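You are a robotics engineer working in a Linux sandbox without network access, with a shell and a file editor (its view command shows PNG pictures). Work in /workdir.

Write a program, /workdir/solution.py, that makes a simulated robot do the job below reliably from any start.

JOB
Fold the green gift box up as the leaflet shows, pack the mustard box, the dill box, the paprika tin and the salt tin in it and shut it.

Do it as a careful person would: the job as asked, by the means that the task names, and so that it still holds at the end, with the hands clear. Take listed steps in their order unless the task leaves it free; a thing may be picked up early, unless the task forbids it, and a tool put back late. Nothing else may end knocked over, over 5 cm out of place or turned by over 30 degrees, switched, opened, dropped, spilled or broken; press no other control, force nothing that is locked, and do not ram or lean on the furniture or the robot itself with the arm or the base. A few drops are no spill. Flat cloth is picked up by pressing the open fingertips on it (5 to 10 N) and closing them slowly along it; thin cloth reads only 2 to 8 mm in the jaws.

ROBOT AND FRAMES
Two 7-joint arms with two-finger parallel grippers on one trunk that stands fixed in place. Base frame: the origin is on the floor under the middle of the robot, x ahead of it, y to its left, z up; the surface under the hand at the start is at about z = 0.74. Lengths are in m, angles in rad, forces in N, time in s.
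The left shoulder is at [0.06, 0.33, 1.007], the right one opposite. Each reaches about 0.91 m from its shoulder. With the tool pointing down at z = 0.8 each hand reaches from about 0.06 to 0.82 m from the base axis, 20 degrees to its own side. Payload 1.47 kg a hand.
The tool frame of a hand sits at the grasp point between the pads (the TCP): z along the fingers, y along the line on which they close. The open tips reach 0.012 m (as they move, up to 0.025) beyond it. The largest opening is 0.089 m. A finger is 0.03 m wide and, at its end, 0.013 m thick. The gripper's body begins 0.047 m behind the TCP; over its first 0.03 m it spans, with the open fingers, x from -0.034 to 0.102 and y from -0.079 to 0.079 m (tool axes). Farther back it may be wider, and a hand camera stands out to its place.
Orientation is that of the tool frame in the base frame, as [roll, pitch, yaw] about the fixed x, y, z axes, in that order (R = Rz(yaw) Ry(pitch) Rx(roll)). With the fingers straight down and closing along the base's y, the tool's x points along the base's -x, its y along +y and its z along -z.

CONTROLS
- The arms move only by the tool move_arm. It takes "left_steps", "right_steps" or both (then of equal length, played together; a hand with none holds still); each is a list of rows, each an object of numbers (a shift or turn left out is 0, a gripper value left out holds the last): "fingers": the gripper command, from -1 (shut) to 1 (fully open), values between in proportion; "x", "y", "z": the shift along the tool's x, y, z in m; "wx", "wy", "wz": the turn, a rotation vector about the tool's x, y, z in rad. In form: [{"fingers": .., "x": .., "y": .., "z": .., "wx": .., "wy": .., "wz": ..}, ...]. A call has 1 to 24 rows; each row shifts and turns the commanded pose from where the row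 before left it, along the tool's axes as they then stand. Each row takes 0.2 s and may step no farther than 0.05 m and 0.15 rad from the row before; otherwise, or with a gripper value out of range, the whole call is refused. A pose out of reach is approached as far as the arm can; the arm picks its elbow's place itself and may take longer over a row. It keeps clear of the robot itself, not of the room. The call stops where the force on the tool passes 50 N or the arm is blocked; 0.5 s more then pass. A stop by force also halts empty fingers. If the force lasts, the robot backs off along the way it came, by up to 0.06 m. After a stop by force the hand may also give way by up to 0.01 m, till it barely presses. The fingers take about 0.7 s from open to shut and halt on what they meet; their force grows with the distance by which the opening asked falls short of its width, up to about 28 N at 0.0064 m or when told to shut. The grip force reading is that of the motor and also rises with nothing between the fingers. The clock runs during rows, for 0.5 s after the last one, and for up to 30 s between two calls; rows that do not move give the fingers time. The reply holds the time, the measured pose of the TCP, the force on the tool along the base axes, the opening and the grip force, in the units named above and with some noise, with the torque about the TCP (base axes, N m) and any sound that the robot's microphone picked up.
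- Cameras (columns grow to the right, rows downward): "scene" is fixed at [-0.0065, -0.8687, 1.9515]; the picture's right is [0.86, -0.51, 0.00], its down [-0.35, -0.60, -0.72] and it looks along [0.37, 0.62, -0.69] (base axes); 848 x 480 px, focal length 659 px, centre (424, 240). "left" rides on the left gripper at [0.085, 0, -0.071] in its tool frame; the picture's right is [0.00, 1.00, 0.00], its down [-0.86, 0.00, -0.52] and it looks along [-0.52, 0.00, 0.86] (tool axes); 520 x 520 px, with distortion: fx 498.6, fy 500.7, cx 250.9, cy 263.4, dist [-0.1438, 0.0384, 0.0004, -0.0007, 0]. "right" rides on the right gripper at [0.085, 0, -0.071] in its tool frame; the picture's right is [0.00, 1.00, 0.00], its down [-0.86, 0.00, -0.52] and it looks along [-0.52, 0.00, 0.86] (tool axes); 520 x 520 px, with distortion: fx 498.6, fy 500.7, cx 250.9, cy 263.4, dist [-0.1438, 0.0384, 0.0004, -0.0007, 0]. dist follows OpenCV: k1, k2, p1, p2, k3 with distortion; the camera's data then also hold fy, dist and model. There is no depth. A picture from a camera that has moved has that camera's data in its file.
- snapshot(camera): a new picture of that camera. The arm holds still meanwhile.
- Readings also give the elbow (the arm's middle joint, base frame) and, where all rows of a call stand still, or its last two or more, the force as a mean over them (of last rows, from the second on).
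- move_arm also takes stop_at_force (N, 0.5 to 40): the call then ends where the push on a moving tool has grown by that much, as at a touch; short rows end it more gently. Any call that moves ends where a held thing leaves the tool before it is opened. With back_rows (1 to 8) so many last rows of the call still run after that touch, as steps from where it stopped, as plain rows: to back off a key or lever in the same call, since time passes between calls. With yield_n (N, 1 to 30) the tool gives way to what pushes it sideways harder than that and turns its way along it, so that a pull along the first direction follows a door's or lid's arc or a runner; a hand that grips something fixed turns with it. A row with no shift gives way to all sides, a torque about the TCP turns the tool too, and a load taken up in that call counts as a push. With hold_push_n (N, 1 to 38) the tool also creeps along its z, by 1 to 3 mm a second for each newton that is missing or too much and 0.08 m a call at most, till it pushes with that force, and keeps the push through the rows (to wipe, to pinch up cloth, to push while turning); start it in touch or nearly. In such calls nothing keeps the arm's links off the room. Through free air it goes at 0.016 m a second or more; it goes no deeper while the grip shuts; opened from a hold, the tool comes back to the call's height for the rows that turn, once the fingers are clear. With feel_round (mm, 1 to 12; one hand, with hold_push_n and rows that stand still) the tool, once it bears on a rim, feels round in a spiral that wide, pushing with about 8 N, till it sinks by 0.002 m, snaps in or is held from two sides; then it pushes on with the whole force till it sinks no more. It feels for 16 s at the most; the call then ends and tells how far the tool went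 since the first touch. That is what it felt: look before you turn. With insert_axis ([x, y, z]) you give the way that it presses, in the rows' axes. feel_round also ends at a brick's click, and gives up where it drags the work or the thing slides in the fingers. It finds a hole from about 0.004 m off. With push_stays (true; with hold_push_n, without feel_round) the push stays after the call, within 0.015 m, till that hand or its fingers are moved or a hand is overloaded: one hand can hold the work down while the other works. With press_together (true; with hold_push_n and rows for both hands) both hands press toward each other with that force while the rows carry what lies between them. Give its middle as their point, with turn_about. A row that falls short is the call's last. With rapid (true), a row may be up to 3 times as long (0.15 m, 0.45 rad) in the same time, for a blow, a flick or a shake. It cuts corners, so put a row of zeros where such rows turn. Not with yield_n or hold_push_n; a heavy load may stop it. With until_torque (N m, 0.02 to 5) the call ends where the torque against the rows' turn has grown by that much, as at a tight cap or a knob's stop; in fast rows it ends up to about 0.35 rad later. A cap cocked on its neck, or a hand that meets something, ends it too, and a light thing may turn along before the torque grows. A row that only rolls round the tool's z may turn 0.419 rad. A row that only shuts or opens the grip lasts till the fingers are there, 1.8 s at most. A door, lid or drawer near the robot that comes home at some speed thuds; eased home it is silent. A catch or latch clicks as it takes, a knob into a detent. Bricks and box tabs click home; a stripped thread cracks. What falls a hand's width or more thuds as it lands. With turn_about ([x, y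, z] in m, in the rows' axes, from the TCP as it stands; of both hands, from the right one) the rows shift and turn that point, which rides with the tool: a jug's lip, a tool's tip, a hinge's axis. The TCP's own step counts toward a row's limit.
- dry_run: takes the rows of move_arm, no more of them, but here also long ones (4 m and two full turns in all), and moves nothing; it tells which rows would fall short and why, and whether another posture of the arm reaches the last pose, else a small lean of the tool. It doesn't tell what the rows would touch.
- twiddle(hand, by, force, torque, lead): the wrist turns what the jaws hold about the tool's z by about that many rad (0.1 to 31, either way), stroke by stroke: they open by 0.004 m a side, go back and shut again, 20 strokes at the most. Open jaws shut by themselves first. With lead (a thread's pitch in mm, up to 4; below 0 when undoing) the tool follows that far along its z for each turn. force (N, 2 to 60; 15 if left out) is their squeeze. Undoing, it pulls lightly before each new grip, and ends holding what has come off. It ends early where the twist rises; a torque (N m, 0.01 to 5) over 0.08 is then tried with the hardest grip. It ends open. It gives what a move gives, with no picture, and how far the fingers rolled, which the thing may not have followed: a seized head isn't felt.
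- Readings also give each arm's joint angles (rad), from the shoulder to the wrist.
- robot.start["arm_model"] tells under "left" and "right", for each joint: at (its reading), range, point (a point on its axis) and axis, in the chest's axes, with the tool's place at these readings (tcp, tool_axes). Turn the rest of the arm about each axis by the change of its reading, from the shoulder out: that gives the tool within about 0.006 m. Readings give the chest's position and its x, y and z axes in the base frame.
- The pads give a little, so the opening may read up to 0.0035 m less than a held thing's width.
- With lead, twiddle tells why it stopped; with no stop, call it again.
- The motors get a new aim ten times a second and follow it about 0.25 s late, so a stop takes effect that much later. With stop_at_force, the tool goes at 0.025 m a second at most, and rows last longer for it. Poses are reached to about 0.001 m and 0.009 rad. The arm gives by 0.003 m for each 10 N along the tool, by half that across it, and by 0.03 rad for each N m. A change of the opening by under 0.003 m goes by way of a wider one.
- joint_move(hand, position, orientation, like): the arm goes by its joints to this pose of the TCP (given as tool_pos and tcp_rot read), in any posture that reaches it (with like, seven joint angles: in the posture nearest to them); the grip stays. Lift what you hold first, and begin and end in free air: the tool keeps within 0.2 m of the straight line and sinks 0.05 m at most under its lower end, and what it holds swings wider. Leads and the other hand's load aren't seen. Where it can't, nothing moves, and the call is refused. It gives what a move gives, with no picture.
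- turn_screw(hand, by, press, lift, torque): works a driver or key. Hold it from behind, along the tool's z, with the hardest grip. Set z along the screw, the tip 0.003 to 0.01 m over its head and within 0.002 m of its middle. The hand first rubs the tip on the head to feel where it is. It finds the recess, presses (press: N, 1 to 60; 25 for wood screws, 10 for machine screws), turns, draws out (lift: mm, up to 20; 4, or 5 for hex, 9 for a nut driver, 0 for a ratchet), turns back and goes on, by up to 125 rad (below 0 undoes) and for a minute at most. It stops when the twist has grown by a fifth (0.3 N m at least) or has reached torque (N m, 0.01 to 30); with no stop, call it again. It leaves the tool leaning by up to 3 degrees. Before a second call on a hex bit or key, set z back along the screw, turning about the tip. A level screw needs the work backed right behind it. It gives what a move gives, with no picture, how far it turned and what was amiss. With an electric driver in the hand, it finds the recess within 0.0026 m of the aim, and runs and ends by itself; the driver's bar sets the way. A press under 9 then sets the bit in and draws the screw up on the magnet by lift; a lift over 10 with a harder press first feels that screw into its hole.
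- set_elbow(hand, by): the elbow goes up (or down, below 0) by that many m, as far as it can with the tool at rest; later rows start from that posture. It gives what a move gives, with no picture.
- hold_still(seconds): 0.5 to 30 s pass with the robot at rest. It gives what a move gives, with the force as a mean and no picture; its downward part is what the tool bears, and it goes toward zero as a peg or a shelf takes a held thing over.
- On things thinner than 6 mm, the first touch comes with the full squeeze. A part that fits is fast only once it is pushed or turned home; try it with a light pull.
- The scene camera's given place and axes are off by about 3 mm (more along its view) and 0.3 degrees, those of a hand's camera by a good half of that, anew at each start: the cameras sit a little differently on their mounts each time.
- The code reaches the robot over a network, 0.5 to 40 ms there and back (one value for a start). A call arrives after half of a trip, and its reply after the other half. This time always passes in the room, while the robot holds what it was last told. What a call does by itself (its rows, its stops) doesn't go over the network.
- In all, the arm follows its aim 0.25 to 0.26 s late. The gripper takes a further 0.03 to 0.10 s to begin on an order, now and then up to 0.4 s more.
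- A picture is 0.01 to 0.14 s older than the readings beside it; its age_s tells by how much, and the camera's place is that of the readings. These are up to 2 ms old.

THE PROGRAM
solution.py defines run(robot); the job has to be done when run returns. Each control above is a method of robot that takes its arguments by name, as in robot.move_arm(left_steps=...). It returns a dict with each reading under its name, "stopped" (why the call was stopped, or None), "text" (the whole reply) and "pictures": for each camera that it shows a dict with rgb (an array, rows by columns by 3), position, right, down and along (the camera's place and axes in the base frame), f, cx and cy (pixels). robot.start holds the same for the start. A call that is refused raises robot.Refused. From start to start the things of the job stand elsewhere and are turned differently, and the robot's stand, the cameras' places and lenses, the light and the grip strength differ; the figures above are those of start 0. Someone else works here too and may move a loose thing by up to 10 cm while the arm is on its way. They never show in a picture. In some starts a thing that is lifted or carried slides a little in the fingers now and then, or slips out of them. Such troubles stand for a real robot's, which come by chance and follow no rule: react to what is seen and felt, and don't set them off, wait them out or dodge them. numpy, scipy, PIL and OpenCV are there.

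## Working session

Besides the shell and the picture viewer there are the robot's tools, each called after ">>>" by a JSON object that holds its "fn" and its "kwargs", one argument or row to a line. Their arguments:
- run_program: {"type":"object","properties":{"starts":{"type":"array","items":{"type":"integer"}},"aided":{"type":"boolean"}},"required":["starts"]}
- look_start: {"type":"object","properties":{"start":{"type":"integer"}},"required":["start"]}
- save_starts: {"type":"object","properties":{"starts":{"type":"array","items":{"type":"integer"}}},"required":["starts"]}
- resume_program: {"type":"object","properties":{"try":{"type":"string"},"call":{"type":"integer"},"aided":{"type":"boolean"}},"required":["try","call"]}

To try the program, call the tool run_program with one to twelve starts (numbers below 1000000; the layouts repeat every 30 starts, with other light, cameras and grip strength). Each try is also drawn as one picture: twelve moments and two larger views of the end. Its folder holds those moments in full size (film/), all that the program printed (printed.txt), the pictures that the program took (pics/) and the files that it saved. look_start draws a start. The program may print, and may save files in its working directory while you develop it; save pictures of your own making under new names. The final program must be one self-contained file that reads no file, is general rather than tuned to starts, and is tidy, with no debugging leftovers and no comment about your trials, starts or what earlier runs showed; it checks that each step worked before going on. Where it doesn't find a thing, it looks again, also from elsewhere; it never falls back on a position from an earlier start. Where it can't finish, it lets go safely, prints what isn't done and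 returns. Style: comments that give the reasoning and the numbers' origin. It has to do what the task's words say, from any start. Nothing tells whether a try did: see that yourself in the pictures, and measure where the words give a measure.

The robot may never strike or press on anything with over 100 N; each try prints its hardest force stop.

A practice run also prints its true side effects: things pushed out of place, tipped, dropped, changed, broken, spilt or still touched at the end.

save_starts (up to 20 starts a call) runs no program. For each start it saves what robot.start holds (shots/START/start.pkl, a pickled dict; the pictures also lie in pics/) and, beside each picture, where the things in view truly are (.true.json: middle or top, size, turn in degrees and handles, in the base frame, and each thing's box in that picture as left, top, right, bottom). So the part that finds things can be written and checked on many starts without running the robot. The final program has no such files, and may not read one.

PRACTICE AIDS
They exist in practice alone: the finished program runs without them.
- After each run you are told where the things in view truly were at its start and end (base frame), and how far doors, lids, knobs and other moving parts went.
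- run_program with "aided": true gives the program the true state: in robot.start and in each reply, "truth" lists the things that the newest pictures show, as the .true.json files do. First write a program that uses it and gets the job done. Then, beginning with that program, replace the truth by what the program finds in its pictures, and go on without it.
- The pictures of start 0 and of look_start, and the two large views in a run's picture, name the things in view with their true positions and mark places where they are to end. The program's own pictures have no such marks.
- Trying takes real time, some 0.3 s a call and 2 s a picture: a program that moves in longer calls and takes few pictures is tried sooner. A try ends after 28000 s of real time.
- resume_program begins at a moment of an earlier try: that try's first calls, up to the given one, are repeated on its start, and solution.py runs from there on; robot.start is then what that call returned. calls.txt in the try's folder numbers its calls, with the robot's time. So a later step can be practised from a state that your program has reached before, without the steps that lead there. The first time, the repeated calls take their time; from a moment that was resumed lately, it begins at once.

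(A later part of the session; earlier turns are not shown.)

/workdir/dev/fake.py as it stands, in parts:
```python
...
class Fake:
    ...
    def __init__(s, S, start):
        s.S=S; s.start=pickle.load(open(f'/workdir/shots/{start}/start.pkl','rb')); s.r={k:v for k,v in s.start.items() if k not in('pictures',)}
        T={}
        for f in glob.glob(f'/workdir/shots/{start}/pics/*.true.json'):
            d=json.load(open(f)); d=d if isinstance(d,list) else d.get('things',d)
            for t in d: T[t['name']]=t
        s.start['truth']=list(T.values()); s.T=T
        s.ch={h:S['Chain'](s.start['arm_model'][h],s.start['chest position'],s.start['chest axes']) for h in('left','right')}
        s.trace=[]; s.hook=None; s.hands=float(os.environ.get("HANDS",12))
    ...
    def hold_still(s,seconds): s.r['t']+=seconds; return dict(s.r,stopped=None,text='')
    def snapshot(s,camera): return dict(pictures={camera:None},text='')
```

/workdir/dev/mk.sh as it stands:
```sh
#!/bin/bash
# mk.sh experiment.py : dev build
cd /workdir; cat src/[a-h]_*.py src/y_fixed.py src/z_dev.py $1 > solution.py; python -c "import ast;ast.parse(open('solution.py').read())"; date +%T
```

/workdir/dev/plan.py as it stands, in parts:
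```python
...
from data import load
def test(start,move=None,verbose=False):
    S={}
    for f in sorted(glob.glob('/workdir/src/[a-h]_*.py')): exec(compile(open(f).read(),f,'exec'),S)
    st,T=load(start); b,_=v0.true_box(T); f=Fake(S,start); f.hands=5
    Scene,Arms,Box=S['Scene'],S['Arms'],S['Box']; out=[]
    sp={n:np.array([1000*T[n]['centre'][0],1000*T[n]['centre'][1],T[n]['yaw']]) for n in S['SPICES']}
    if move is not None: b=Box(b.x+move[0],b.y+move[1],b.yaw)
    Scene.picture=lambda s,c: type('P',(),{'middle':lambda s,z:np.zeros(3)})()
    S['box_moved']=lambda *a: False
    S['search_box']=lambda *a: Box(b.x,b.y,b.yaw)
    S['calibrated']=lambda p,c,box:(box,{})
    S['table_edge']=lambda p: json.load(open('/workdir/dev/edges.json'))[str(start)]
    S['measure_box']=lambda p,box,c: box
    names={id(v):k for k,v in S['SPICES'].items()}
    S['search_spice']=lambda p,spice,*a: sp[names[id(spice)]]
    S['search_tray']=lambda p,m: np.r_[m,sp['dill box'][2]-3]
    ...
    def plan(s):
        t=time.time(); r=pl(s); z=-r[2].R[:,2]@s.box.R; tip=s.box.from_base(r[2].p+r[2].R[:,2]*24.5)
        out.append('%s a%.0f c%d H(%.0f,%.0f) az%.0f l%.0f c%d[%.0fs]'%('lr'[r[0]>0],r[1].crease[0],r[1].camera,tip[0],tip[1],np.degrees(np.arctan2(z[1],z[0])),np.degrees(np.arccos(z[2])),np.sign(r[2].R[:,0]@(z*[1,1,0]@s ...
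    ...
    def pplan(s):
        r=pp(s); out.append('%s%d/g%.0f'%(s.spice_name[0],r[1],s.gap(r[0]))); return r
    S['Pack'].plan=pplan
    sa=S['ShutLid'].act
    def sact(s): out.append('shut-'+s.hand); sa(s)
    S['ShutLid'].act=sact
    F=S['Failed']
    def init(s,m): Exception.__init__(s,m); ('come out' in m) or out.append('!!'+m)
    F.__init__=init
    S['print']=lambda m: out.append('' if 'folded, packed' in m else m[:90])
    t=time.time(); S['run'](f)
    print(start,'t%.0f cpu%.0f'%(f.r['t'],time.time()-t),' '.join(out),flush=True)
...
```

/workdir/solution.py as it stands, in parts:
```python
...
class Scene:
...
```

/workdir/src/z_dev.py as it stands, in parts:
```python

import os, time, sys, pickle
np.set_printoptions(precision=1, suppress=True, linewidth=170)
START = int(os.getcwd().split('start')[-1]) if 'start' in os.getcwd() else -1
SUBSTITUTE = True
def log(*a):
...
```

>>> {"fn": "run_program", "kwargs": {
  "starts": [0,5,16,20,13,29],
  "aided": true
}}

```text
start 0: the program crashed; ended at 0 s after 1 calls; force stops 0; side effects: none; picture: runs/028_start0/film.png
truly, at the start (base frame, m): green gift box middle [0.528, 0.245, 0.741], turned -97.0 degrees; mustard box middle [0.737, -0.185, 0.753], turned -148.0 degrees; green gift box inside top [0.532, 0.244, 0.743], turned -97.0 degrees; dill box middle [0.595, -0.175, 0.753], turned -148.0 degrees; paprika tin middle [0.631, -0.242, 0.753], turned -157.0 degrees; salt tin middle [0.7, -0.118, 0.753], turned -157.0 degrees; red napkin middle [0.566, -0.646, 0.762]; green gift box front wall middle [0.442, 0.256, 0.741], turned to 0.0 degrees (shut 90.0, open 0.0); green gift box right front ear middle [0.427, 0.137, 0.741], turned to -0.0 degrees (shut 90.0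, open 0.0); green gift box right outer wall middle [0.511, 0.117, 0.741], turned to -0.0 degrees (shut 90.0, open 0.0); green gift box right wall top middle [0.507, 0.083, 0.741], turned to 0.0 degrees (shut 90.0, open 0.0); green gift box left front ear middle [0.458, 0.375, 0.741], turned to -0.0 degrees (shut 90.0, open 0.0); green gift box right inner wall middle [0.502, 0.05, 0.741], turned to 0.0 degrees (shut 90.0, open 0.0); green gift box back wall middle [0.614, 0.234, 0.741], turned to -0.0 degrees (shut 90.0, open 0.0); green gift box right back ear middle [0.597, 0.115, 0.741], turned to 0.0 degrees (shut 90.0, open 0.0); green gift box left outer wall middle [0.544, 0.373, 0.741], turned to -0.0 degrees (shut 90.0, open 0.0)
truly, at the end (base frame, m): green gift box middle [0.528, 0.245, 0.741], turned -97.0 degrees; mustard box middle [0.737, -0.185, 0.753], turned -148.0 degrees; green gift box inside top [0.532, 0.244, 0.743], turned -97.0 degrees; dill box middle [0.595, -0.175, 0.753], turned -148.0 degrees; paprika tin middle [0.631, -0.242, 0.753], turned -157.0 degrees; salt tin middle [0.7, -0.118, 0.753], turned -157.0 degrees; red napkin middle [0.566, -0.646, 0.762]; green gift box front wall middle [0.442, 0.256, 0.741], turned to 0.0 degrees (shut 90.0, open 0.0); green gift box right front ear middle [0.427, 0.137, 0.741], turned to -0.0 degrees (shut 90.0, open 0.0); green gift box right outer wall middle [0.511, 0.117, 0.741], turned to -0.0 degrees (shut 90.0, open 0.0); green gift box right wall top middle [0.507, 0.083, 0.741], turned to 0.0 degrees (shut 90.0, open 0.0); green gift box left front ear middle [0.458, 0.375, 0.741], turned to -0.0 degrees (shut 90.0, open 0.0); green gift box right inner wall middle [0.502, 0.05,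 0.741], turned to 0.0 degrees (shut 90.0, open 0.0); green gift box back wall middle [0.614, 0.234, 0.741], turned to -0.0 degrees (shut 90.0, open 0.0); green gift box right back ear middle [0.597, 0.115, 0.741], turned to 0.0 degrees (shut 90.0, open 0.0); green gift box left outer wall middle [0.544, 0.373, 0.741], turned to -0.0 degrees (shut 90.0, open 0.0)
truly, parts that move: green gift box front wall turns from 90 (shut) to 0 (open) degrees: 0 at the start, 0 to 0 on the way, 0 at the end; green gift box right front ear turns from 90 (shut) to 0 (open) degrees: -0 at the start, -0 to -0 on the way, -0 at the end; green gift box right outer wall turns from 90 (shut) to 0 (open) degrees: -0 at the start, -0 to -0 on the way, -0 at the end; green gift box right wall top turns from 90 (shut) to 0 (open) degrees: 0 at the start, 0 to 0 on the way, 0 at the end; green gift box left front ear turns from 90 (shut) to 0 (open) degrees: -0 at the start, -0 to -0 on the way, -0 at the end; green gift box right inner wall turns from 90 (shut) to 0 (open) degrees: 0 at the start, 0 to 0 on the way, 0 at the end; green gift box back wall turns from 90 (shut) to 0 (open) degrees: -0 at the start, -0 to -0 on the way, -0 at the end; green gift box right back ear turns from 90 (shut) to 0 (open) degrees: 0 at the start, 0 to 0 on the way, 0 at the end
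Traceback (most recent call last):
  File "solution.py", line 1844, in run
    try: (experiment if 'experiment' in globals() else _run)(spy)
         ~~~~~~~~~~~~~~~~~~~~~~~~~~~~~~~~~~~~~~~~~~~~~~~~~~~^^^^^
  File "solution.py", line 1707, in run
    scene.find_blank()
    ~~~~~~~~~~~~~~~~^^
  File "solution.py", line 1825, in find_blank_
    _find_blank(s); log('BLANK', I_([s.box.x, s.box.y, s.box.yaw]), s.arms.robot.off(s.box), 'edge', s.edge, s.shifts['left'], s.shifts['right'], 'cpu%.0f' % time.process_time())
    ~~~~~~~~~~~^^^
  File "solution.py", line 903, in find_blank
    for pictures in views():
                    ~~~~~^^
  File "solution.py", line 899, in views
    yield [self.picture(camera) for camera in self.shifts]
           ~~~~~~~~~~~~^^^^^^^^
  File "solution.py", line 1805, in picture_
    pickle.dump(spy.kept, open('kept.pkl', 'wb'))
    ~~~~~~~~~~~^^^^^^^^^^^^^^^^^^^^^^^^^^^^^^^^^^
AttributeError: Can't get local object 'Spy.__getattr__.<locals>.f'

start 5: the program crashed; ended at 0 s after 1 calls; force stops 0; side effects: none; picture: runs/028_start5/film.png
truly, at the start (base frame, m): green gift box middle [0.56, 0.092, 0.741], turned -77.0 degrees; mustard box middle [0.64, -0.435, 0.753], turned 131.0 degrees; green gift box inside top [0.564, 0.093, 0.743], turned -77.0 degrees; dill box middle [0.626, -0.294, 0.753], turned 131.0 degrees; paprika tin middle [0.566, -0.341, 0.753], turned 122.0 degrees; salt tin middle [0.7, -0.389, 0.753], turned 122.0 degrees; green gift box front wall middle [0.476, 0.072, 0.741], turned to 0.0 degrees (shut 90.0, open 0.0); green gift box left front ear middle [0.449, 0.189, 0.741], turned to -0.0 degrees (shut 90.0, open 0.0); green gift box right front ear middle [0.504, -0.045,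 0.741], turned to -0.0 degrees (shut 90.0, open 0.0); green gift box left outer wall middle [0.53, 0.217, 0.741], turned to -0.0 degrees (shut 90.0, open 0.0); green gift box left wall top middle [0.523, 0.25, 0.741], turned to 0.0 degrees (shut 90.0, open 0.0); seasoning tray middle [0.633, -0.365, 0.746], turned 128.0 degrees; green gift box left inner wall middle [0.515, 0.283, 0.741], turned to 0.0 degrees (shut 90.0, open 0.0); green gift box right outer wall middle [0.59, -0.034, 0.741], turned to -0.0 degrees (shut 90.0, open 0.0); green gift box back wall middle [0.645, 0.112, 0.741], turned to -0.0 degrees (shut 90.0, open 0.0); green gift box right wall top middle [0.597, -0.067, 0.741], turned to 0.0 degrees (shut 90.0, open 0.0)
truly, at the end (base frame, m): green gift box middle [0.56, 0.092, 0.741], turned -77.0 degrees; mustard box middle [0.64, -0.435, 0.753], turned 131.0 degrees; green gift box inside top [0.564, 0.093, 0.743], turned -77.0 degrees; dill box middle [0.626, -0.294, 0.753], turned 131.0 degrees; paprika tin middle [0.566, -0.341, 0.753], turned 122.0 degrees; salt tin middle [0.7, -0.389, 0.753], turned 122.0 degrees; green gift box front wall middle [0.476, 0.072, 0.741], turned to 0.0 degrees (shut 90.0, open 0.0); green gift box left front ear middle [0.449, 0.189, 0.741], turned to -0.0 degrees (shut 90.0, open 0.0); green gift box right front ear middle [0.504, -0.045, 0.741], turned to -0.0 degrees (shut 90.0, open 0.0); green gift box left outer wall middle [0.53, 0.217, 0.741], turned to -0.0 degrees (shut 90.0, open 0.0); green gift box left wall top middle [0.523, 0.25, 0.741], turned to 0.0 degrees (shut 90.0, open 0.0); seasoning tray middle [0.633, -0.365, 0.746], turned 128.0 degrees; green gift box left inner wall middle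 [0.515, 0.283, 0.741], turned to 0.0 degrees (shut 90.0, open 0.0); green gift box right outer wall middle [0.59, -0.034, 0.741], turned to -0.0 degrees (shut 90.0, open 0.0); green gift box back wall middle [0.645, 0.112, 0.741], turned to -0.0 degrees (shut 90.0, open 0.0); green gift box right wall top middle [0.597, -0.067, 0.741], turned to 0.0 degrees (shut 90.0, open 0.0)
truly, parts that move: green gift box front wall turns from 90 (shut) to 0 (open) degrees: 0 at the start, 0 to 0 on the way, 0 at the end; green gift box left front ear turns from 90 (shut) to 0 (open) degrees: -0 at the start, -0 to -0 on the way, -0 at the end; green gift box right front ear turns from 90 (shut) to 0 (open) degrees: -0 at the start, -0 to -0 on the way, -0 at the end; green gift box left outer wall turns from 90 (shut) to 0 (open) degrees: -0 at the start, -0 to -0 on the way, -0 at the end; green gift box left wall top turns from 90 (shut) to 0 (open) degrees: 0 at the start, 0 to 0 on the way, 0 at the end; green gift box left inner wall turns from 90 (shut) to 0 (open) degrees: 0 at the start, 0 to 0 on the way, 0 at the end; green gift box right outer wall turns from 90 (shut) to 0 (open) degrees: -0 at the start, -0 to -0 on the way, -0 at the end; green gift box back wall turns from 90 (shut) to 0 (open) degrees: -0 at the start, -0 to -0 on the way, -0 at the end
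Traceback (most recent call last):
  File "solution.py", line 1844, in run
    try: (experiment if 'experiment' in globals() else _run)(spy)
         ~~~~~~~~~~~~~~~~~~~~~~~~~~~~~~~~~~~~~~~~~~~~~~~~~~~^^^^^
  File "solution.py", line 1707, in run
    scene.find_blank()
    ~~~~~~~~~~~~~~~~^^
  File "solution.py", line 1825, in find_blank_
    _find_blank(s); log('BLANK', I_([s.box.x, s.box.y, s.box.yaw]), s.arms.robot.off(s.box), 'edge', s.edge, s.shifts['left'], s.shifts['right'], 'cpu%.0f' % time.process_time())
    ~~~~~~~~~~~^^^
  File "solution.py", line 903, in find_blank
    for pictures in views():
                    ~~~~~^^
  File "solution.py", line 899, in views
    yield [self.picture(camera) for camera in self.shifts]
           ~~~~~~~~~~~~^^^^^^^^
  File "solution.py", line 1805, in picture_
    pickle.dump(spy.kept, open('kept.pkl', 'wb'))
    ~~~~~~~~~~~^^^^^^^^^^^^^^^^^^^^^^^^^^^^^^^^^^
AttributeError: Can't get local object 'Spy.__getattr__.<locals>.f'

start 16: the program crashed; ended at 0 s after 1 calls; force stops 0; side effects: none; picture: runs/028_start16/film.png
truly, at the start (base frame, m): green gift box middle [0.526, 0.138, 0.741], turned 35.0 degrees; mustard box middle [0.627, -0.094, 0.753], turned -41.0 degrees; green gift box inside top [0.524, 0.141, 0.743], turned 35.0 degrees; dill box middle [0.66, -0.232, 0.753], turned -41.0 degrees; paprika tin middle [0.713, -0.178, 0.753], turned -50.0 degrees; salt tin middle [0.574, -0.148, 0.753], turned -50.0 degrees; green gift box left back ear middle [0.379, 0.138, 0.741], turned to 0.0 degrees (shut 90.0, open 0.0); green gift box back wall middle [0.476, 0.209, 0.741], turned to -0.0 degrees (shut 90.0, open 0.0); green gift box left outer wall middle [0.421, 0.063,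 0.741], turned to -0.0 degrees (shut 90.0, open 0.0); green gift box left lid wing middle [0.337, 0.216, 0.741], turned to -0.0 degrees (shut 90.0, open 0.0); green gift box lid middle [0.426, 0.279, 0.741], turned to -0.0 degrees (shut 90.0, open 0.0); green gift box left wall top middle [0.393, 0.044, 0.741], turned to -0.0 degrees (shut 90.0, open 0.0); green gift box left inner wall middle [0.366, 0.024, 0.741], turned to -0.0 degrees (shut 90.0, open 0.0); green gift box left front ear middle [0.478, -0.001, 0.741], turned to -0.0 degrees (shut 90.0, open 0.0); green gift box front wall middle [0.576, 0.067, 0.741], turned to 0.0 degrees (shut 90.0, open 0.0); green gift box right back ear middle [0.574, 0.277, 0.741], turned to 0.0 degrees (shut 90.0, open 0.0)
truly, at the end (base frame, m): green gift box middle [0.526, 0.138, 0.741], turned 35.0 degrees; mustard box middle [0.627, -0.094, 0.753], turned -41.0 degrees; green gift box inside top [0.524, 0.141, 0.743], turned 35.0 degrees; dill box middle [0.66, -0.232, 0.753], turned -41.0 degrees; paprika tin middle [0.713, -0.178, 0.753], turned -50.0 degrees; salt tin middle [0.574, -0.148, 0.753], turned -50.0 degrees; green gift box left back ear middle [0.379, 0.138, 0.741], turned to 0.0 degrees (shut 90.0, open 0.0); green gift box back wall middle [0.476, 0.209, 0.741], turned to -0.0 degrees (shut 90.0, open 0.0); green gift box left outer wall middle [0.421, 0.063, 0.741], turned to -0.0 degrees (shut 90.0, open 0.0); green gift box left lid wing middle [0.337, 0.216, 0.741], turned to -0.0 degrees (shut 90.0, open 0.0); green gift box lid middle [0.426, 0.279, 0.741], turned to -0.0 degrees (shut 90.0, open 0.0); green gift box left wall top middle [0.393, 0.044, 0.741], turned to -0.0 degrees (shut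 90.0, open 0.0); green gift box left inner wall middle [0.366, 0.024, 0.741], turned to -0.0 degrees (shut 90.0, open 0.0); green gift box left front ear middle [0.478, -0.001, 0.741], turned to -0.0 degrees (shut 90.0, open 0.0); green gift box front wall middle [0.576, 0.067, 0.741], turned to 0.0 degrees (shut 90.0, open 0.0); green gift box right back ear middle [0.574, 0.277, 0.741], turned to 0.0 degrees (shut 90.0, open 0.0)
truly, parts that move: green gift box left back ear turns from 90 (shut) to 0 (open) degrees: 0 at the start, 0 to 0 on the way, 0 at the end; green gift box back wall turns from 90 (shut) to 0 (open) degrees: -0 at the start, -0 to -0 on the way, -0 at the end; green gift box left outer wall turns from 90 (shut) to 0 (open) degrees: -0 at the start, -0 to -0 on the way, -0 at the end; green gift box left lid wing turns from 90 (shut) to 0 (open) degrees: -0 at the start, -0 to -0 on the way, -0 at the end; green gift box lid turns from 90 (shut) to 0 (open) degrees: -0 at the start, -0 to -0 on the way, -0 at the end; green gift box left wall top turns from 90 (shut) to 0 (open) degrees: -0 at the start, -0 to -0 on the way, -0 at the end; green gift box left inner wall turns from 90 (shut) to 0 (open) degrees: -0 at the start, -0 to -0 on the way, -0 at the end; green gift box left front ear turns from 90 (shut) to 0 (open) degrees: -0 at the start, -0 to -0 on the way, -0 at the end
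Traceback (most recent call last):
  File "solution.py", line 1844, in run
    try: (experiment if 'experiment' in globals() else _run)(spy)
         ~~~~~~~~~~~~~~~~~~~~~~~~~~~~~~~~~~~~~~~~~~~~~~~~~~~^^^^^
  File "solution.py", line 1707, in run
    scene.find_blank()
    ~~~~~~~~~~~~~~~~^^
  File "solution.py", line 1825, in find_blank_
    _find_blank(s); log('BLANK', I_([s.box.x, s.box.y, s.box.yaw]), s.arms.robot.off(s.box), 'edge', s.edge, s.shifts['left'], s.shifts['right'], 'cpu%.0f' % time.process_time())
    ~~~~~~~~~~~^^^
  File "solution.py", line 903, in find_blank
    for pictures in views():
                    ~~~~~^^
  File "solution.py", line 899, in views
    yield [self.picture(camera) for camera in self.shifts]
           ~~~~~~~~~~~~^^^^^^^^
  File "solution.py", line 1805, in picture_
    pickle.dump(spy.kept, open('kept.pkl', 'wb'))
    ~~~~~~~~~~~^^^^^^^^^^^^^^^^^^^^^^^^^^^^^^^^^^
AttributeError: Can't get local object 'Spy.__getattr__.<locals>.f'

start 20: the program crashed; ended at 0 s after 1 calls; force stops 0; side effects: none; picture: runs/028_start20/film.png
truly, at the start (base frame, m): green gift box middle [0.603, 0.13, 0.741], turned -89.0 degrees; mustard box middle [0.643, -0.224, 0.753], turned -13.0 degrees; green gift box inside top [0.607, 0.13, 0.743], turned -89.0 degrees; dill box middle [0.738, -0.329, 0.753], turned -13.0 degrees; paprika tin middle [0.759, -0.256, 0.753], turned -22.0 degrees; salt tin middle [0.623, -0.297, 0.753], turned -22.0 degrees; green gift box front wall middle [0.516, 0.128, 0.741], turned to 0.0 degrees (shut 90.0, open 0.0); green gift box left front ear middle [0.515, 0.248, 0.741], turned to -0.0 degrees (shut 90.0, open 0.0); green gift box right front ear middle [0.519, 0.008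, 0.741], turned to -0.0 degrees (shut 90.0, open 0.0); green gift box left outer wall middle [0.601, 0.259, 0.741], turned to -0.0 degrees (shut 90.0, open 0.0); green gift box right outer wall middle [0.605, 0.001, 0.741], turned to -0.0 degrees (shut 90.0, open 0.0); green gift box left wall top middle [0.6, 0.292, 0.741], turned to 0.0 degrees (shut 90.0, open 0.0); green gift box right wall top middle [0.606, -0.033, 0.741], turned to 0.0 degrees (shut 90.0, open 0.0); green gift box left inner wall middle [0.6, 0.326, 0.741], turned to 0.0 degrees (shut 90.0, open 0.0); green gift box back wall middle [0.69, 0.131, 0.741], turned to -0.0 degrees (shut 90.0, open 0.0); green gift box right inner wall middle [0.606, -0.067, 0.741], turned to 0.0 degrees (shut 90.0, open 0.0)
truly, at the end (base frame, m): green gift box middle [0.603, 0.13, 0.741], turned -89.0 degrees; mustard box middle [0.643, -0.224, 0.753], turned -13.0 degrees; green gift box inside top [0.607, 0.13, 0.743], turned -89.0 degrees; dill box middle [0.738, -0.329, 0.753], turned -13.0 degrees; paprika tin middle [0.759, -0.256, 0.753], turned -22.0 degrees; salt tin middle [0.623, -0.297, 0.753], turned -22.0 degrees; green gift box front wall middle [0.516, 0.128, 0.741], turned to 0.0 degrees (shut 90.0, open 0.0); green gift box left front ear middle [0.515, 0.248, 0.741], turned to -0.0 degrees (shut 90.0, open 0.0); green gift box right front ear middle [0.519, 0.008, 0.741], turned to -0.0 degrees (shut 90.0, open 0.0); green gift box left outer wall middle [0.601, 0.259, 0.741], turned to -0.0 degrees (shut 90.0, open 0.0); green gift box right outer wall middle [0.605, 0.001, 0.741], turned to -0.0 degrees (shut 90.0, open 0.0); green gift box left wall top middle [0.6, 0.292, 0.741],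 turned to 0.0 degrees (shut 90.0, open 0.0); green gift box right wall top middle [0.606, -0.033, 0.741], turned to 0.0 degrees (shut 90.0, open 0.0); green gift box left inner wall middle [0.6, 0.326, 0.741], turned to 0.0 degrees (shut 90.0, open 0.0); green gift box back wall middle [0.69, 0.131, 0.741], turned to -0.0 degrees (shut 90.0, open 0.0); green gift box right inner wall middle [0.606, -0.067, 0.741], turned to 0.0 degrees (shut 90.0, open 0.0)
truly, parts that move: green gift box front wall turns from 90 (shut) to 0 (open) degrees: 0 at the start, 0 to 0 on the way, 0 at the end; green gift box left front ear turns from 90 (shut) to 0 (open) degrees: -0 at the start, -0 to -0 on the way, -0 at the end; green gift box right front ear turns from 90 (shut) to 0 (open) degrees: -0 at the start, -0 to -0 on the way, -0 at the end; green gift box left outer wall turns from 90 (shut) to 0 (open) degrees: -0 at the start, -0 to -0 on the way, -0 at the end; green gift box right outer wall turns from 90 (shut) to 0 (open) degrees: -0 at the start, -0 to -0 on the way, -0 at the end; green gift box left wall top turns from 90 (shut) to 0 (open) degrees: 0 at the start, 0 to 0 on the way, 0 at the end; green gift box right wall top turns from 90 (shut) to 0 (open) degrees: 0 at the start, 0 to 0 on the way, 0 at the end; green gift box left inner wall turns from 90 (shut) to 0 (open) degrees: 0 at the start, 0 to 0 on the way, 0 at the end
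Traceback (most recent call last):
  File "solution.py", line 1844, in run
    try: (experiment if 'experiment' in globals() else _run)(spy)
         ~~~~~~~~~~~~~~~~~~~~~~~~~~~~~~~~~~~~~~~~~~~~~~~~~~~^^^^^
  File "solution.py", line 1707, in run
    scene.find_blank()
    ~~~~~~~~~~~~~~~~^^
  File "solution.py", line 1825, in find_blank_
    _find_blank(s); log('BLANK', I_([s.box.x, s.box.y, s.box.yaw]), s.arms.robot.off(s.box), 'edge', s.edge, s.shifts['left'], s.shifts['right'], 'cpu%.0f' % time.process_time())
    ~~~~~~~~~~~^^^
  File "solution.py", line 903, in find_blank
    for pictures in views():
                    ~~~~~^^
  File "solution.py", line 899, in views
    yield [self.picture(camera) for camera in self.shifts]
           ~~~~~~~~~~~~^^^^^^^^
  File "solution.py", line 1805, in picture_
    pickle.dump(spy.kept, open('kept.pkl', 'wb'))
    ~~~~~~~~~~~^^^^^^^^^^^^^^^^^^^^^^^^^^^^^^^^^^
AttributeError: Can't get local object 'Spy.__getattr__.<locals>.f'

start 13: the program crashed; ended at 0 s after 1 calls; force stops 0; side effects: none; picture: runs/028_start13/film.png
truly, at the start (base frame, m): green gift box middle [0.576, 0.347, 0.741], turned -111.0 degrees; mustard box middle [0.523, -0.257, 0.753], turned 98.0 degrees; green gift box inside top [0.579, 0.345, 0.743], turned -111.0 degrees; dill box middle [0.59, -0.132, 0.753], turned 98.0 degrees; paprika tin middle [0.514, -0.138, 0.753], turned 89.0 degrees; salt tin middle [0.599, -0.251, 0.753], turned 89.0 degrees; seasoning tray middle [0.557, -0.195, 0.746], turned 95.0 degrees; green gift box right front ear middle [0.453, 0.264, 0.741], turned to -0.0 degrees (shut 90.0, open 0.0); green gift box right inner wall middle [0.507, 0.163, 0.741], turned to 0.0 degrees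 (shut 90.0, open 0.0); green gift box right wall top middle [0.518, 0.194, 0.741], turned to 0.0 degrees (shut 90.0, open 0.0); green gift box right outer wall middle [0.53, 0.226, 0.741], turned to -0.0 degrees (shut 90.0, open 0.0); green gift box right back ear middle [0.614, 0.204, 0.741], turned to 0.0 degrees (shut 90.0, open 0.0); green gift box front wall middle [0.494, 0.377, 0.741], turned to 0.0 degrees (shut 90.0, open 0.0); green gift box back wall middle [0.657, 0.316, 0.741], turned to -0.0 degrees (shut 90.0, open 0.0); green gift box right lid wing middle [0.699, 0.183, 0.741], turned to 0.0 degrees (shut 90.0, open 0.0); green gift box left front ear middle [0.537, 0.489, 0.741], turned to -0.0 degrees (shut 90.0, open 0.0)
truly, at the end (base frame, m): green gift box middle [0.576, 0.347, 0.741], turned -111.0 degrees; mustard box middle [0.523, -0.257, 0.753], turned 98.0 degrees; green gift box inside top [0.579, 0.345, 0.743], turned -111.0 degrees; dill box middle [0.59, -0.132, 0.753], turned 98.0 degrees; paprika tin middle [0.514, -0.138, 0.753], turned 89.0 degrees; salt tin middle [0.599, -0.251, 0.753], turned 89.0 degrees; seasoning tray middle [0.557, -0.195, 0.746], turned 95.0 degrees; green gift box right front ear middle [0.453, 0.264, 0.741], turned to -0.0 degrees (shut 90.0, open 0.0); green gift box right inner wall middle [0.507, 0.163, 0.741], turned to 0.0 degrees (shut 90.0, open 0.0); green gift box right wall top middle [0.518, 0.194, 0.741], turned to 0.0 degrees (shut 90.0, open 0.0); green gift box right outer wall middle [0.53, 0.226, 0.741], turned to -0.0 degrees (shut 90.0, open 0.0); green gift box right back ear middle [0.614, 0.204, 0.741], turned to 0.0 degrees (shut 90.0, open 0.0); green gift box front wall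 middle [0.494, 0.377, 0.741], turned to 0.0 degrees (shut 90.0, open 0.0); green gift box back wall middle [0.657, 0.316, 0.741], turned to -0.0 degrees (shut 90.0, open 0.0); green gift box right lid wing middle [0.699, 0.183, 0.741], turned to 0.0 degrees (shut 90.0, open 0.0); green gift box left front ear middle [0.537, 0.489, 0.741], turned to -0.0 degrees (shut 90.0, open 0.0)
truly, parts that move: green gift box right front ear turns from 90 (shut) to 0 (open) degrees: -0 at the start, -0 to -0 on the way, -0 at the end; green gift box right inner wall turns from 90 (shut) to 0 (open) degrees: 0 at the start, 0 to 0 on the way, 0 at the end; green gift box right wall top turns from 90 (shut) to 0 (open) degrees: 0 at the start, 0 to 0 on the way, 0 at the end; green gift box right outer wall turns from 90 (shut) to 0 (open) degrees: -0 at the start, -0 to -0 on the way, -0 at the end; green gift box right back ear turns from 90 (shut) to 0 (open) degrees: 0 at the start, 0 to 0 on the way, 0 at the end; green gift box front wall turns from 90 (shut) to 0 (open) degrees: 0 at the start, 0 to 0 on the way, 0 at the end; green gift box back wall turns from 90 (shut) to 0 (open) degrees: -0 at the start, -0 to -0 on the way, -0 at the end; green gift box right lid wing turns from 90 (shut) to 0 (open) degrees: 0 at the start, 0 to 0 on the way, 0 at the end
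Traceback (most recent call last):
  File "solution.py", line 1844, in run
    try: (experiment if 'experiment' in globals() else _run)(spy)
         ~~~~~~~~~~~~~~~~~~~~~~~~~~~~~~~~~~~~~~~~~~~~~~~~~~~^^^^^
  File "solution.py", line 1707, in run
    scene.find_blank()
    ~~~~~~~~~~~~~~~~^^
  File "solution.py", line 1825, in find_blank_
    _find_blank(s); log('BLANK', I_([s.box.x, s.box.y, s.box.yaw]), s.arms.robot.off(s.box), 'edge', s.edge, s.shifts['left'], s.shifts['right'], 'cpu%.0f' % time.process_time())
    ~~~~~~~~~~~^^^
  File "solution.py", line 903, in find_blank
    for pictures in views():
                    ~~~~~^^
  File "solution.py", line 899, in views
    yield [self.picture(camera) for camera in self.shifts]
           ~~~~~~~~~~~~^^^^^^^^
  File "solution.py", line 1805, in picture_
    pickle.dump(spy.kept, open('kept.pkl', 'wb'))
    ~~~~~~~~~~~^^^^^^^^^^^^^^^^^^^^^^^^^^^^^^^^^^
AttributeError: Can't get local object 'Spy.__getattr__.<locals>.f'

start 29: the program crashed; ended at 0 s after 1 calls; force stops 0; side effects: none; picture: runs/028_start29/film.png
truly, at the start (base frame, m): green gift box middle [0.598, 0.102, 0.741], turned -66.0 degrees; mustard box middle [0.767, -0.253, 0.753], turned -123.0 degrees; green gift box inside top [0.601, 0.103, 0.743], turned -66.0 degrees; dill box middle [0.635, -0.306, 0.753], turned -123.0 degrees; paprika tin middle [0.697, -0.35, 0.753], turned -132.0 degrees; salt tin middle [0.706, -0.209, 0.753], turned -132.0 degrees; green gift box left back ear middle [0.627, 0.246, 0.741], turned to 0.0 degrees (shut 90.0, open 0.0); green gift box back wall middle [0.677, 0.137, 0.741], turned to -0.0 degrees (shut 90.0, open 0.0); green gift box left outer wall middle [0.545, 0.22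, 0.741], turned to -0.0 degrees (shut 90.0, open 0.0); green gift box left lid wing middle [0.711, 0.272, 0.741], turned to 0.0 degrees (shut 90.0, open 0.0); green gift box left wall top middle [0.532, 0.25, 0.741], turned to 0.0 degrees (shut 90.0, open 0.0); green gift box lid middle [0.755, 0.172, 0.741], turned to -0.0 degrees (shut 90.0, open 0.0); green gift box left inner wall middle [0.518, 0.281, 0.741], turned to 0.0 degrees (shut 90.0, open 0.0); green gift box left front ear middle [0.471, 0.176, 0.741], turned to -0.0 degrees (shut 90.0, open 0.0); green gift box front wall middle [0.518, 0.066, 0.741], turned to 0.0 degrees (shut 90.0, open 0.0); green gift box tuck flap middle [0.83, 0.205, 0.741], turned to -0.0 degrees (shut 90.0, open 0.0)
truly, at the end (base frame, m): green gift box middle [0.598, 0.102, 0.741], turned -66.0 degrees; mustard box middle [0.767, -0.253, 0.753], turned -123.0 degrees; green gift box inside top [0.601, 0.103, 0.743], turned -66.0 degrees; dill box middle [0.635, -0.306, 0.753], turned -123.0 degrees; paprika tin middle [0.697, -0.35, 0.753], turned -132.0 degrees; salt tin middle [0.706, -0.209, 0.753], turned -132.0 degrees; green gift box left back ear middle [0.627, 0.246, 0.741], turned to 0.0 degrees (shut 90.0, open 0.0); green gift box back wall middle [0.677, 0.137, 0.741], turned to -0.0 degrees (shut 90.0, open 0.0); green gift box left outer wall middle [0.545, 0.22, 0.741], turned to -0.0 degrees (shut 90.0, open 0.0); green gift box left lid wing middle [0.711, 0.272, 0.741], turned to 0.0 degrees (shut 90.0, open 0.0); green gift box left wall top middle [0.532, 0.25, 0.741], turned to 0.0 degrees (shut 90.0, open 0.0); green gift box lid middle [0.755, 0.172, 0.741], turned to -0.0 degrees (shut 90.0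, open 0.0); green gift box left inner wall middle [0.518, 0.281, 0.741], turned to 0.0 degrees (shut 90.0, open 0.0); green gift box left front ear middle [0.471, 0.176, 0.741], turned to -0.0 degrees (shut 90.0, open 0.0); green gift box front wall middle [0.518, 0.066, 0.741], turned to 0.0 degrees (shut 90.0, open 0.0); green gift box tuck flap middle [0.83, 0.205, 0.741], turned to -0.0 degrees (shut 90.0, open 0.0)
truly, parts that move: green gift box left back ear turns from 90 (shut) to 0 (open) degrees: 0 at the start, 0 to 0 on the way, 0 at the end; green gift box back wall turns from 90 (shut) to 0 (open) degrees: -0 at the start, -0 to -0 on the way, -0 at the end; green gift box left outer wall turns from 90 (shut) to 0 (open) degrees: -0 at the start, -0 to -0 on the way, -0 at the end; green gift box left lid wing turns from 90 (shut) to 0 (open) degrees: 0 at the start, 0 to 0 on the way, 0 at the end; green gift box left wall top turns from 90 (shut) to 0 (open) degrees: 0 at the start, 0 to 0 on the way, 0 at the end; green gift box lid turns from 90 (shut) to 0 (open) degrees: -0 at the start, -0 to -0 on the way, -0 at the end; green gift box left inner wall turns from 90 (shut) to 0 (open) degrees: 0 at the start, 0 to 0 on the way, 0 at the end; green gift box left front ear turns from 90 (shut) to 0 (open) degrees: -0 at the start, -0 to -0 on the way, -0 at the end
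Traceback (most recent call last):
  File "solution.py", line 1844, in run
    try: (experiment if 'experiment' in globals() else _run)(spy)
         ~~~~~~~~~~~~~~~~~~~~~~~~~~~~~~~~~~~~~~~~~~~~~~~~~~~^^^^^
  File "solution.py", line 1707, in run
    scene.find_blank()
    ~~~~~~~~~~~~~~~~^^
  File "solution.py", line 1825, in find_blank_
    _find_blank(s); log('BLANK', I_([s.box.x, s.box.y, s.box.yaw]), s.arms.robot.off(s.box), 'edge', s.edge, s.shifts['left'], s.shifts['right'], 'cpu%.0f' % time.process_time())
    ~~~~~~~~~~~^^^
  File "solution.py", line 903, in find_blank
    for pictures in views():
                    ~~~~~^^
  File "solution.py", line 899, in views
    yield [self.picture(camera) for camera in self.shifts]
           ~~~~~~~~~~~~^^^^^^^^
  File "solution.py", line 1805, in picture_
    pickle.dump(spy.kept, open('kept.pkl', 'wb'))
    ~~~~~~~~~~~^^^^^^^^^^^^^^^^^^^^^^^^^^^^^^^^^^
AttributeError: Can't get local object 'Spy.__getattr__.<locals>.f'
```

```bash
cd /workdir && sed -i 's/^    hand = .left.$/    hand = "left"; step = None/' src/z_dev.py && python - <<'EOF'
import re
p='/workdir/dev/plan.py'; s=open(p).read()
s=s.replace("""    for f in sorted(glob.glob('/workdir/src/[a-h]_*.py')): exec(compile(open(f).read(),f,'exec'),S)
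""","""    for f in ['/workdir/solution.py'] if SMOKE else sorted(glob.glob('/workdir/src/[a-h]_*.py')): exec(compile(open(f).read(),f,'exec'),S)
""")
s=s.replace("def test(","import os\nSMOKE=os.environ.get('SMOKE')\nif SMOKE: os.makedirs('/tmp/smoke',exist_ok=True); os.chdir('/tmp/smoke'); os.system('rm -f /tmp/smoke/*')\ndef test(")
s=s.replace("    Scene.picture=lambda","    if not SMOKE: Scene.picture=lambda")
s=s.replace("    F.__init__=init","    if not SMOKE: F.__init__=init")
open(p,'w').write(s)
p='/workdir/dev/fake.py'; s=open(p).read()
s=s.replace("dict(pictures={camera:None},text='')","dict(pictures={camera:s.start['pictures'][camera]},text='')")
s=s.replace("s.start['truth']=list(T.values()); s.T=T","s.T=T\n        if os.environ.get('AIDED'): s.start['truth']=list(T.values())")
open(p,'w').write(s)
EOF
dev/mk.sh; time SMOKE=1 OMP_NUM_THREADS=1 python dev/plan.py 20; grep -c . /tmp/smoke/log.txt; grep -E "^(STEP|PLACE|SURVEY|FAILED|END|BLANK|TRAY)" /tmp/smoke/log.txt | head -20; sed -n 30,40p /tmp/smoke/log.txt; (SMOKE=1 AIDED=1 OMP_NUM_THREADS=1 timeout 60 python dev/plan.py 20; grep -E "^(STEP|PLACE|SURVEY|FAILED|END|BLANK|TRAY|VISION)" /tmp/smoke/log.txt | head -10)
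```

```text
14:51:17
0Traceback (most recent call last):
  File "/workdir/solution.py", line 1844, in run
    try: (experiment if 'experiment' in globals() else _run)(spy)
         ~~~~~~~~~~~~~~~~~~~~~~~~~~~~~~~~~~~~~~~~~~~~~~~~~~~^^^^^
  File "/workdir/solution.py", line 1707, in run
    scene.find_blank()
    ~~~~~~~~~~~~~~~~^^
  File "/workdir/solution.py", line 1825, in find_blank_
    _find_blank(s); log('BLANK', I_([s.box.x, s.box.y, s.box.yaw]), s.arms.robot.off(s.box), 'edge', s.edge, s.shifts['left'], s.shifts['right'], 'cpu%.0f' % time.process_time())
    ~~~~~~~~~~~^^^
  File "/workdir/solution.py", line 903, in find_blank
    for pictures in views():
                    ~~~~~^^
  File "/workdir/solution.py", line 899, in views
    yield [self.picture(camera) for camera in self.shifts]
           ~~~~~~~~~~~~^^^^^^^^
  File "/workdir/solution.py", line 1802, in picture_
    spy = s.arms.robot; p = _picture(s, camera); names = []; fr = sys._getframe(1)
                            ~~~~~~~~^^^^^^^^^^^
  File "/workdir/solution.py", line 871, in picture
    data = self.arms.call("snapshot", camera=camera)["pictures"][camera]
           ~~~~~~~~~~~~~~^^^^^^^^^^^^^^^^^^^^^^^^^^^
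  File "/workdir/solution.py", line 314, in call
    reply = getattr(self.robot, control)(**arguments)
  File "/workdir/solution.py", line 1783, in f
    log('%d snap %s %s' % (s.n, kw['camera'], '<'.join(via[1:])), s.changes())
    ~~~^^^^^^^^^^^^^^^^^^^^^^^^^^^^^^^^^^^^^^^^^^^^^^^^^^^^^^^^^^^^^^^^^^^^^^^
  File "/workdir/solution.py", line 1730, in log
    with open('log.txt', 'a') as f: print(*a, file=f)
                                    ~~~~~^^^^^^^^^^^^
TypeError: test.<locals>.<lambda>() got an unexpected keyword argument 'file'

During handling of the above exception, another exception occurred:

Traceback (most recent call last):
  File "/workdir/dev/plan.py", line 55, in <module>
    for a in sys.argv[1:]: test(int(a))
                           ~~~~^^^^^^^^
  File "/workdir/dev/plan.py", line 52, in test
    t=time.time(); S['run'](f)
                   ~~~~~~~~^^^
  File "/workdir/solution.py", line 1845, in run
    finally: log('END cpu%.0f' % time.process_time())
             ~~~^^^^^^^^^^^^^^^^^^^^^^^^^^^^^^^^^^^^^
  File "/workdir/solution.py", line 1730, in log
    with open('log.txt', 'a') as f: print(*a, file=f)
                                    ~~~~~^^^^^^^^^^^^
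TypeError: test.<locals>.<lambda>() got an unexpected keyword argument 'file'

real	0m1.198s
user	0m1.060s
sys	0m0.110s
Traceback (most recent call last):
  File "/workdir/solution.py", line 1844, in run
    try: (experiment if 'experiment' in globals() else _run)(spy)
         ~~~~~~~~~~~~~~~~~~~~~~~~~~~~~~~~~~~~~~~~~~~~~~~~~~~^^^^^
  File "/workdir/solution.py", line 1707, in run
    scene.find_blank()
    ~~~~~~~~~~~~~~~~^^
  File "/workdir/solution.py", line 1825, in find_blank_
    _find_blank(s); log('BLANK', I_([s.box.x, s.box.y, s.box.yaw]), s.arms.robot.off(s.box), 'edge', s.edge, s.shifts['left'], s.shifts['right'], 'cpu%.0f' % time.process_time())
    ~~~~~~~~~~~^^^
  File "/workdir/solution.py", line 903, in find_blank
    for pictures in views():
                    ~~~~~^^
  File "/workdir/solution.py", line 899, in views
    yield [self.picture(camera) for camera in self.shifts]
           ~~~~~~~~~~~~^^^^^^^^
  File "/workdir/solution.py", line 1802, in picture_
    spy = s.arms.robot; p = _picture(s, camera); names = []; fr = sys._getframe(1)
                            ~~~~~~~~^^^^^^^^^^^
  File "/workdir/solution.py", line 871, in picture
    data = self.arms.call("snapshot", camera=camera)["pictures"][camera]
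           ~~~~~~~~~~~~~~^^^^^^^^^^^^^^^^^^^^^^^^^^^
  File "/workdir/solution.py", line 314, in call
    reply = getattr(self.robot, control)(**arguments)
  File "/workdir/solution.py", line 1783, in f
    log('%d snap %s %s' % (s.n, kw['camera'], '<'.join(via[1:])), s.changes())
    ~~~^^^^^^^^^^^^^^^^^^^^^^^^^^^^^^^^^^^^^^^^^^^^^^^^^^^^^^^^^^^^^^^^^^^^^^^
  File "/workdir/solution.py", line 1730, in log
    with open('log.txt', 'a') as f: print(*a, file=f)
                                    ~~~~~^^^^^^^^^^^^
TypeError: test.<locals>.<lambda>() got an unexpected keyword argument 'file'

During handling of the above exception, another exception occurred:

Traceback (most recent call last):
  File "/workdir/dev/plan.py", line 55, in <module>
    for a in sys.argv[1:]: test(int(a))
                           ~~~~^^^^^^^^
  File "/workdir/dev/plan.py", line 52, in test
    t=time.time(); S['run'](f)
                   ~~~~~~~~^^^
  File "/workdir/solution.py", line 1845, in run
    finally: log('END cpu%.0f' % time.process_time())
             ~~~^^^^^^^^^^^^^^^^^^^^^^^^^^^^^^^^^^^^^
  File "/workdir/solution.py", line 1730, in log
    with open('log.txt', 'a') as f: print(*a, file=f)
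                                    ~~~~~^^^^^^^^^^^^
TypeError: test.<locals>.<lambda>() got an unexpected keyword argument 'file'
```

```bash
cd /workdir && sed -i "s/as f: print(\*a, file=f)/as f: f.write(' '.join(map(str, a)) + '\\\\n')/" src/z_dev.py && dev/mk.sh; time SMOKE=1 OMP_NUM_THREADS=1 python dev/plan.py 20 2>&1 | tail -8; grep -c . /tmp/smoke/log.txt; grep -E "^(STEP|PLACE|SURVEY|FAILED|END|BLANK|TRAY)" /tmp/smoke/log.txt | head -8; sed -n 30,36p /tmp/smoke/log.txt; (SMOKE=1 AIDED=1 OMP_NUM_THREADS=1 timeout 100 python dev/plan.py 20 2>&1 | tail -5; grep -E "^(STEP|PLACE|SURVEY|FAILED|END|BLANK|TRAY|VISION)" /tmp/smoke/log.txt | head -10)
```

```text
14:51:27
  UNREACHABLE right [ 0.4 -0.3  1.1] [-1.1 -0.7  0.9  2.1  0.5  1.5  2.7]
  J7 right t0 [ 0.  -0.4  0.   2.2  0.   1.3  3. ]
  J7 right t1 [ 0.  -0.4  0.   2.2 -0.   1.3  2.9]
20 t602 cpu35 r a40 c1 H(-53,23) az120 l25 c1[6s] LiftBa-1@95,140,-0[9s] FoldEa-1@95,140,-90[0s] m0/g6 d0/g6 p0/g12 s0/g6 shut-left 
375
BLANK 603,130,-89  edge 434.0 [0. 0. 0.] [0. 0. 0.] cpu2
TRAY [ 690.8 -276.5  -16. ] m 643,-224,-13 d 738,-329,-13 p 759,-256,-22 s 623,-297,-22 cpu2
STEP raise the front wall call 18 cpu2
SURVEY 603,130,-89  fw=87(?) cpu0.3
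STEP lift the back wall call 44 cpu10
PLACE 529,140,0 cpu9.1
SURVEY 529,140,0   cpu0.2
SURVEY 529,140,0  bw=40(?) cpu0.3
27 t50 move<find_edge:1162 r 40,-140,5 F 0,0,0 o0 H0  
28 t51 touch<<lambda>:1162 r 40,-140,-6 F 0,0,0 o0 H0  
29 t53 push<find_edge:1162 r 40,-140,-6 F 0,0,0 o0 H0  
30 t55 push<lift_edge:1163 r 40,-139,7 F 0,0,0 o0 H0  
31 t56 push<lift_edge:1163 r 40,-133,23 F 0,0,0 o0 H0  
32 t57 move<act:1164 r 40,-136,24 F 0,0,0 o0 H0  
33 t58 move<act:1166 r 40,-137,2 F 0,0,0 o0 H0  
  UNREACHABLE right [ 0.4 -0.3  1.1] [-1.1 -0.7  0.9  2.1  0.5  1.5  2.7]
  J7 right t0 [ 0.  -0.4  0.   2.2  0.   1.3  3. ]
  J7 right t1 [ 0.  -0.4  0.   2.2 -0.   1.3  2.9]
20 t151 cpu43 r a40 c1 H(-53,23) az120 l25 c1[6s] LiftBa-1@95,140,-0[7s] LiftBa-1@95,140,0[8s] LiftBa-1@95,140,0[9s] LiftBa-1@95,140,0[9s] Stopped, as the box has not come to lie where it was to. Not done: lift the back wall, cre
BLANK 603,130,-89 box 0,0,0,0 edge 434.0 [0. 0. 0.] [0. 0. 0.] cpu2
TRAY [ 690.8 -276.5  -16. ] m 0,0 d 0,0 p 0,0 s 0,0 cpu2
STEP raise the front wall call 18 cpu2
SURVEY 603,130,-89 box 0,0,0,0 fw=87(?) cpu0.5
STEP lift the back wall call 44 cpu10
PLACE 529,140,0 cpu6.5
SURVEY 529,140,0 box 74,-10,-89,0  cpu0.1
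VISION-ERR None {}
FAILED the box has not come to lie where it was to
SURVEY 603,130,-89 box 0,0,0,0 bw=0(?) cpu0.1
real	0m36.329s
user	0m35.299s
sys	0m1.196s
```

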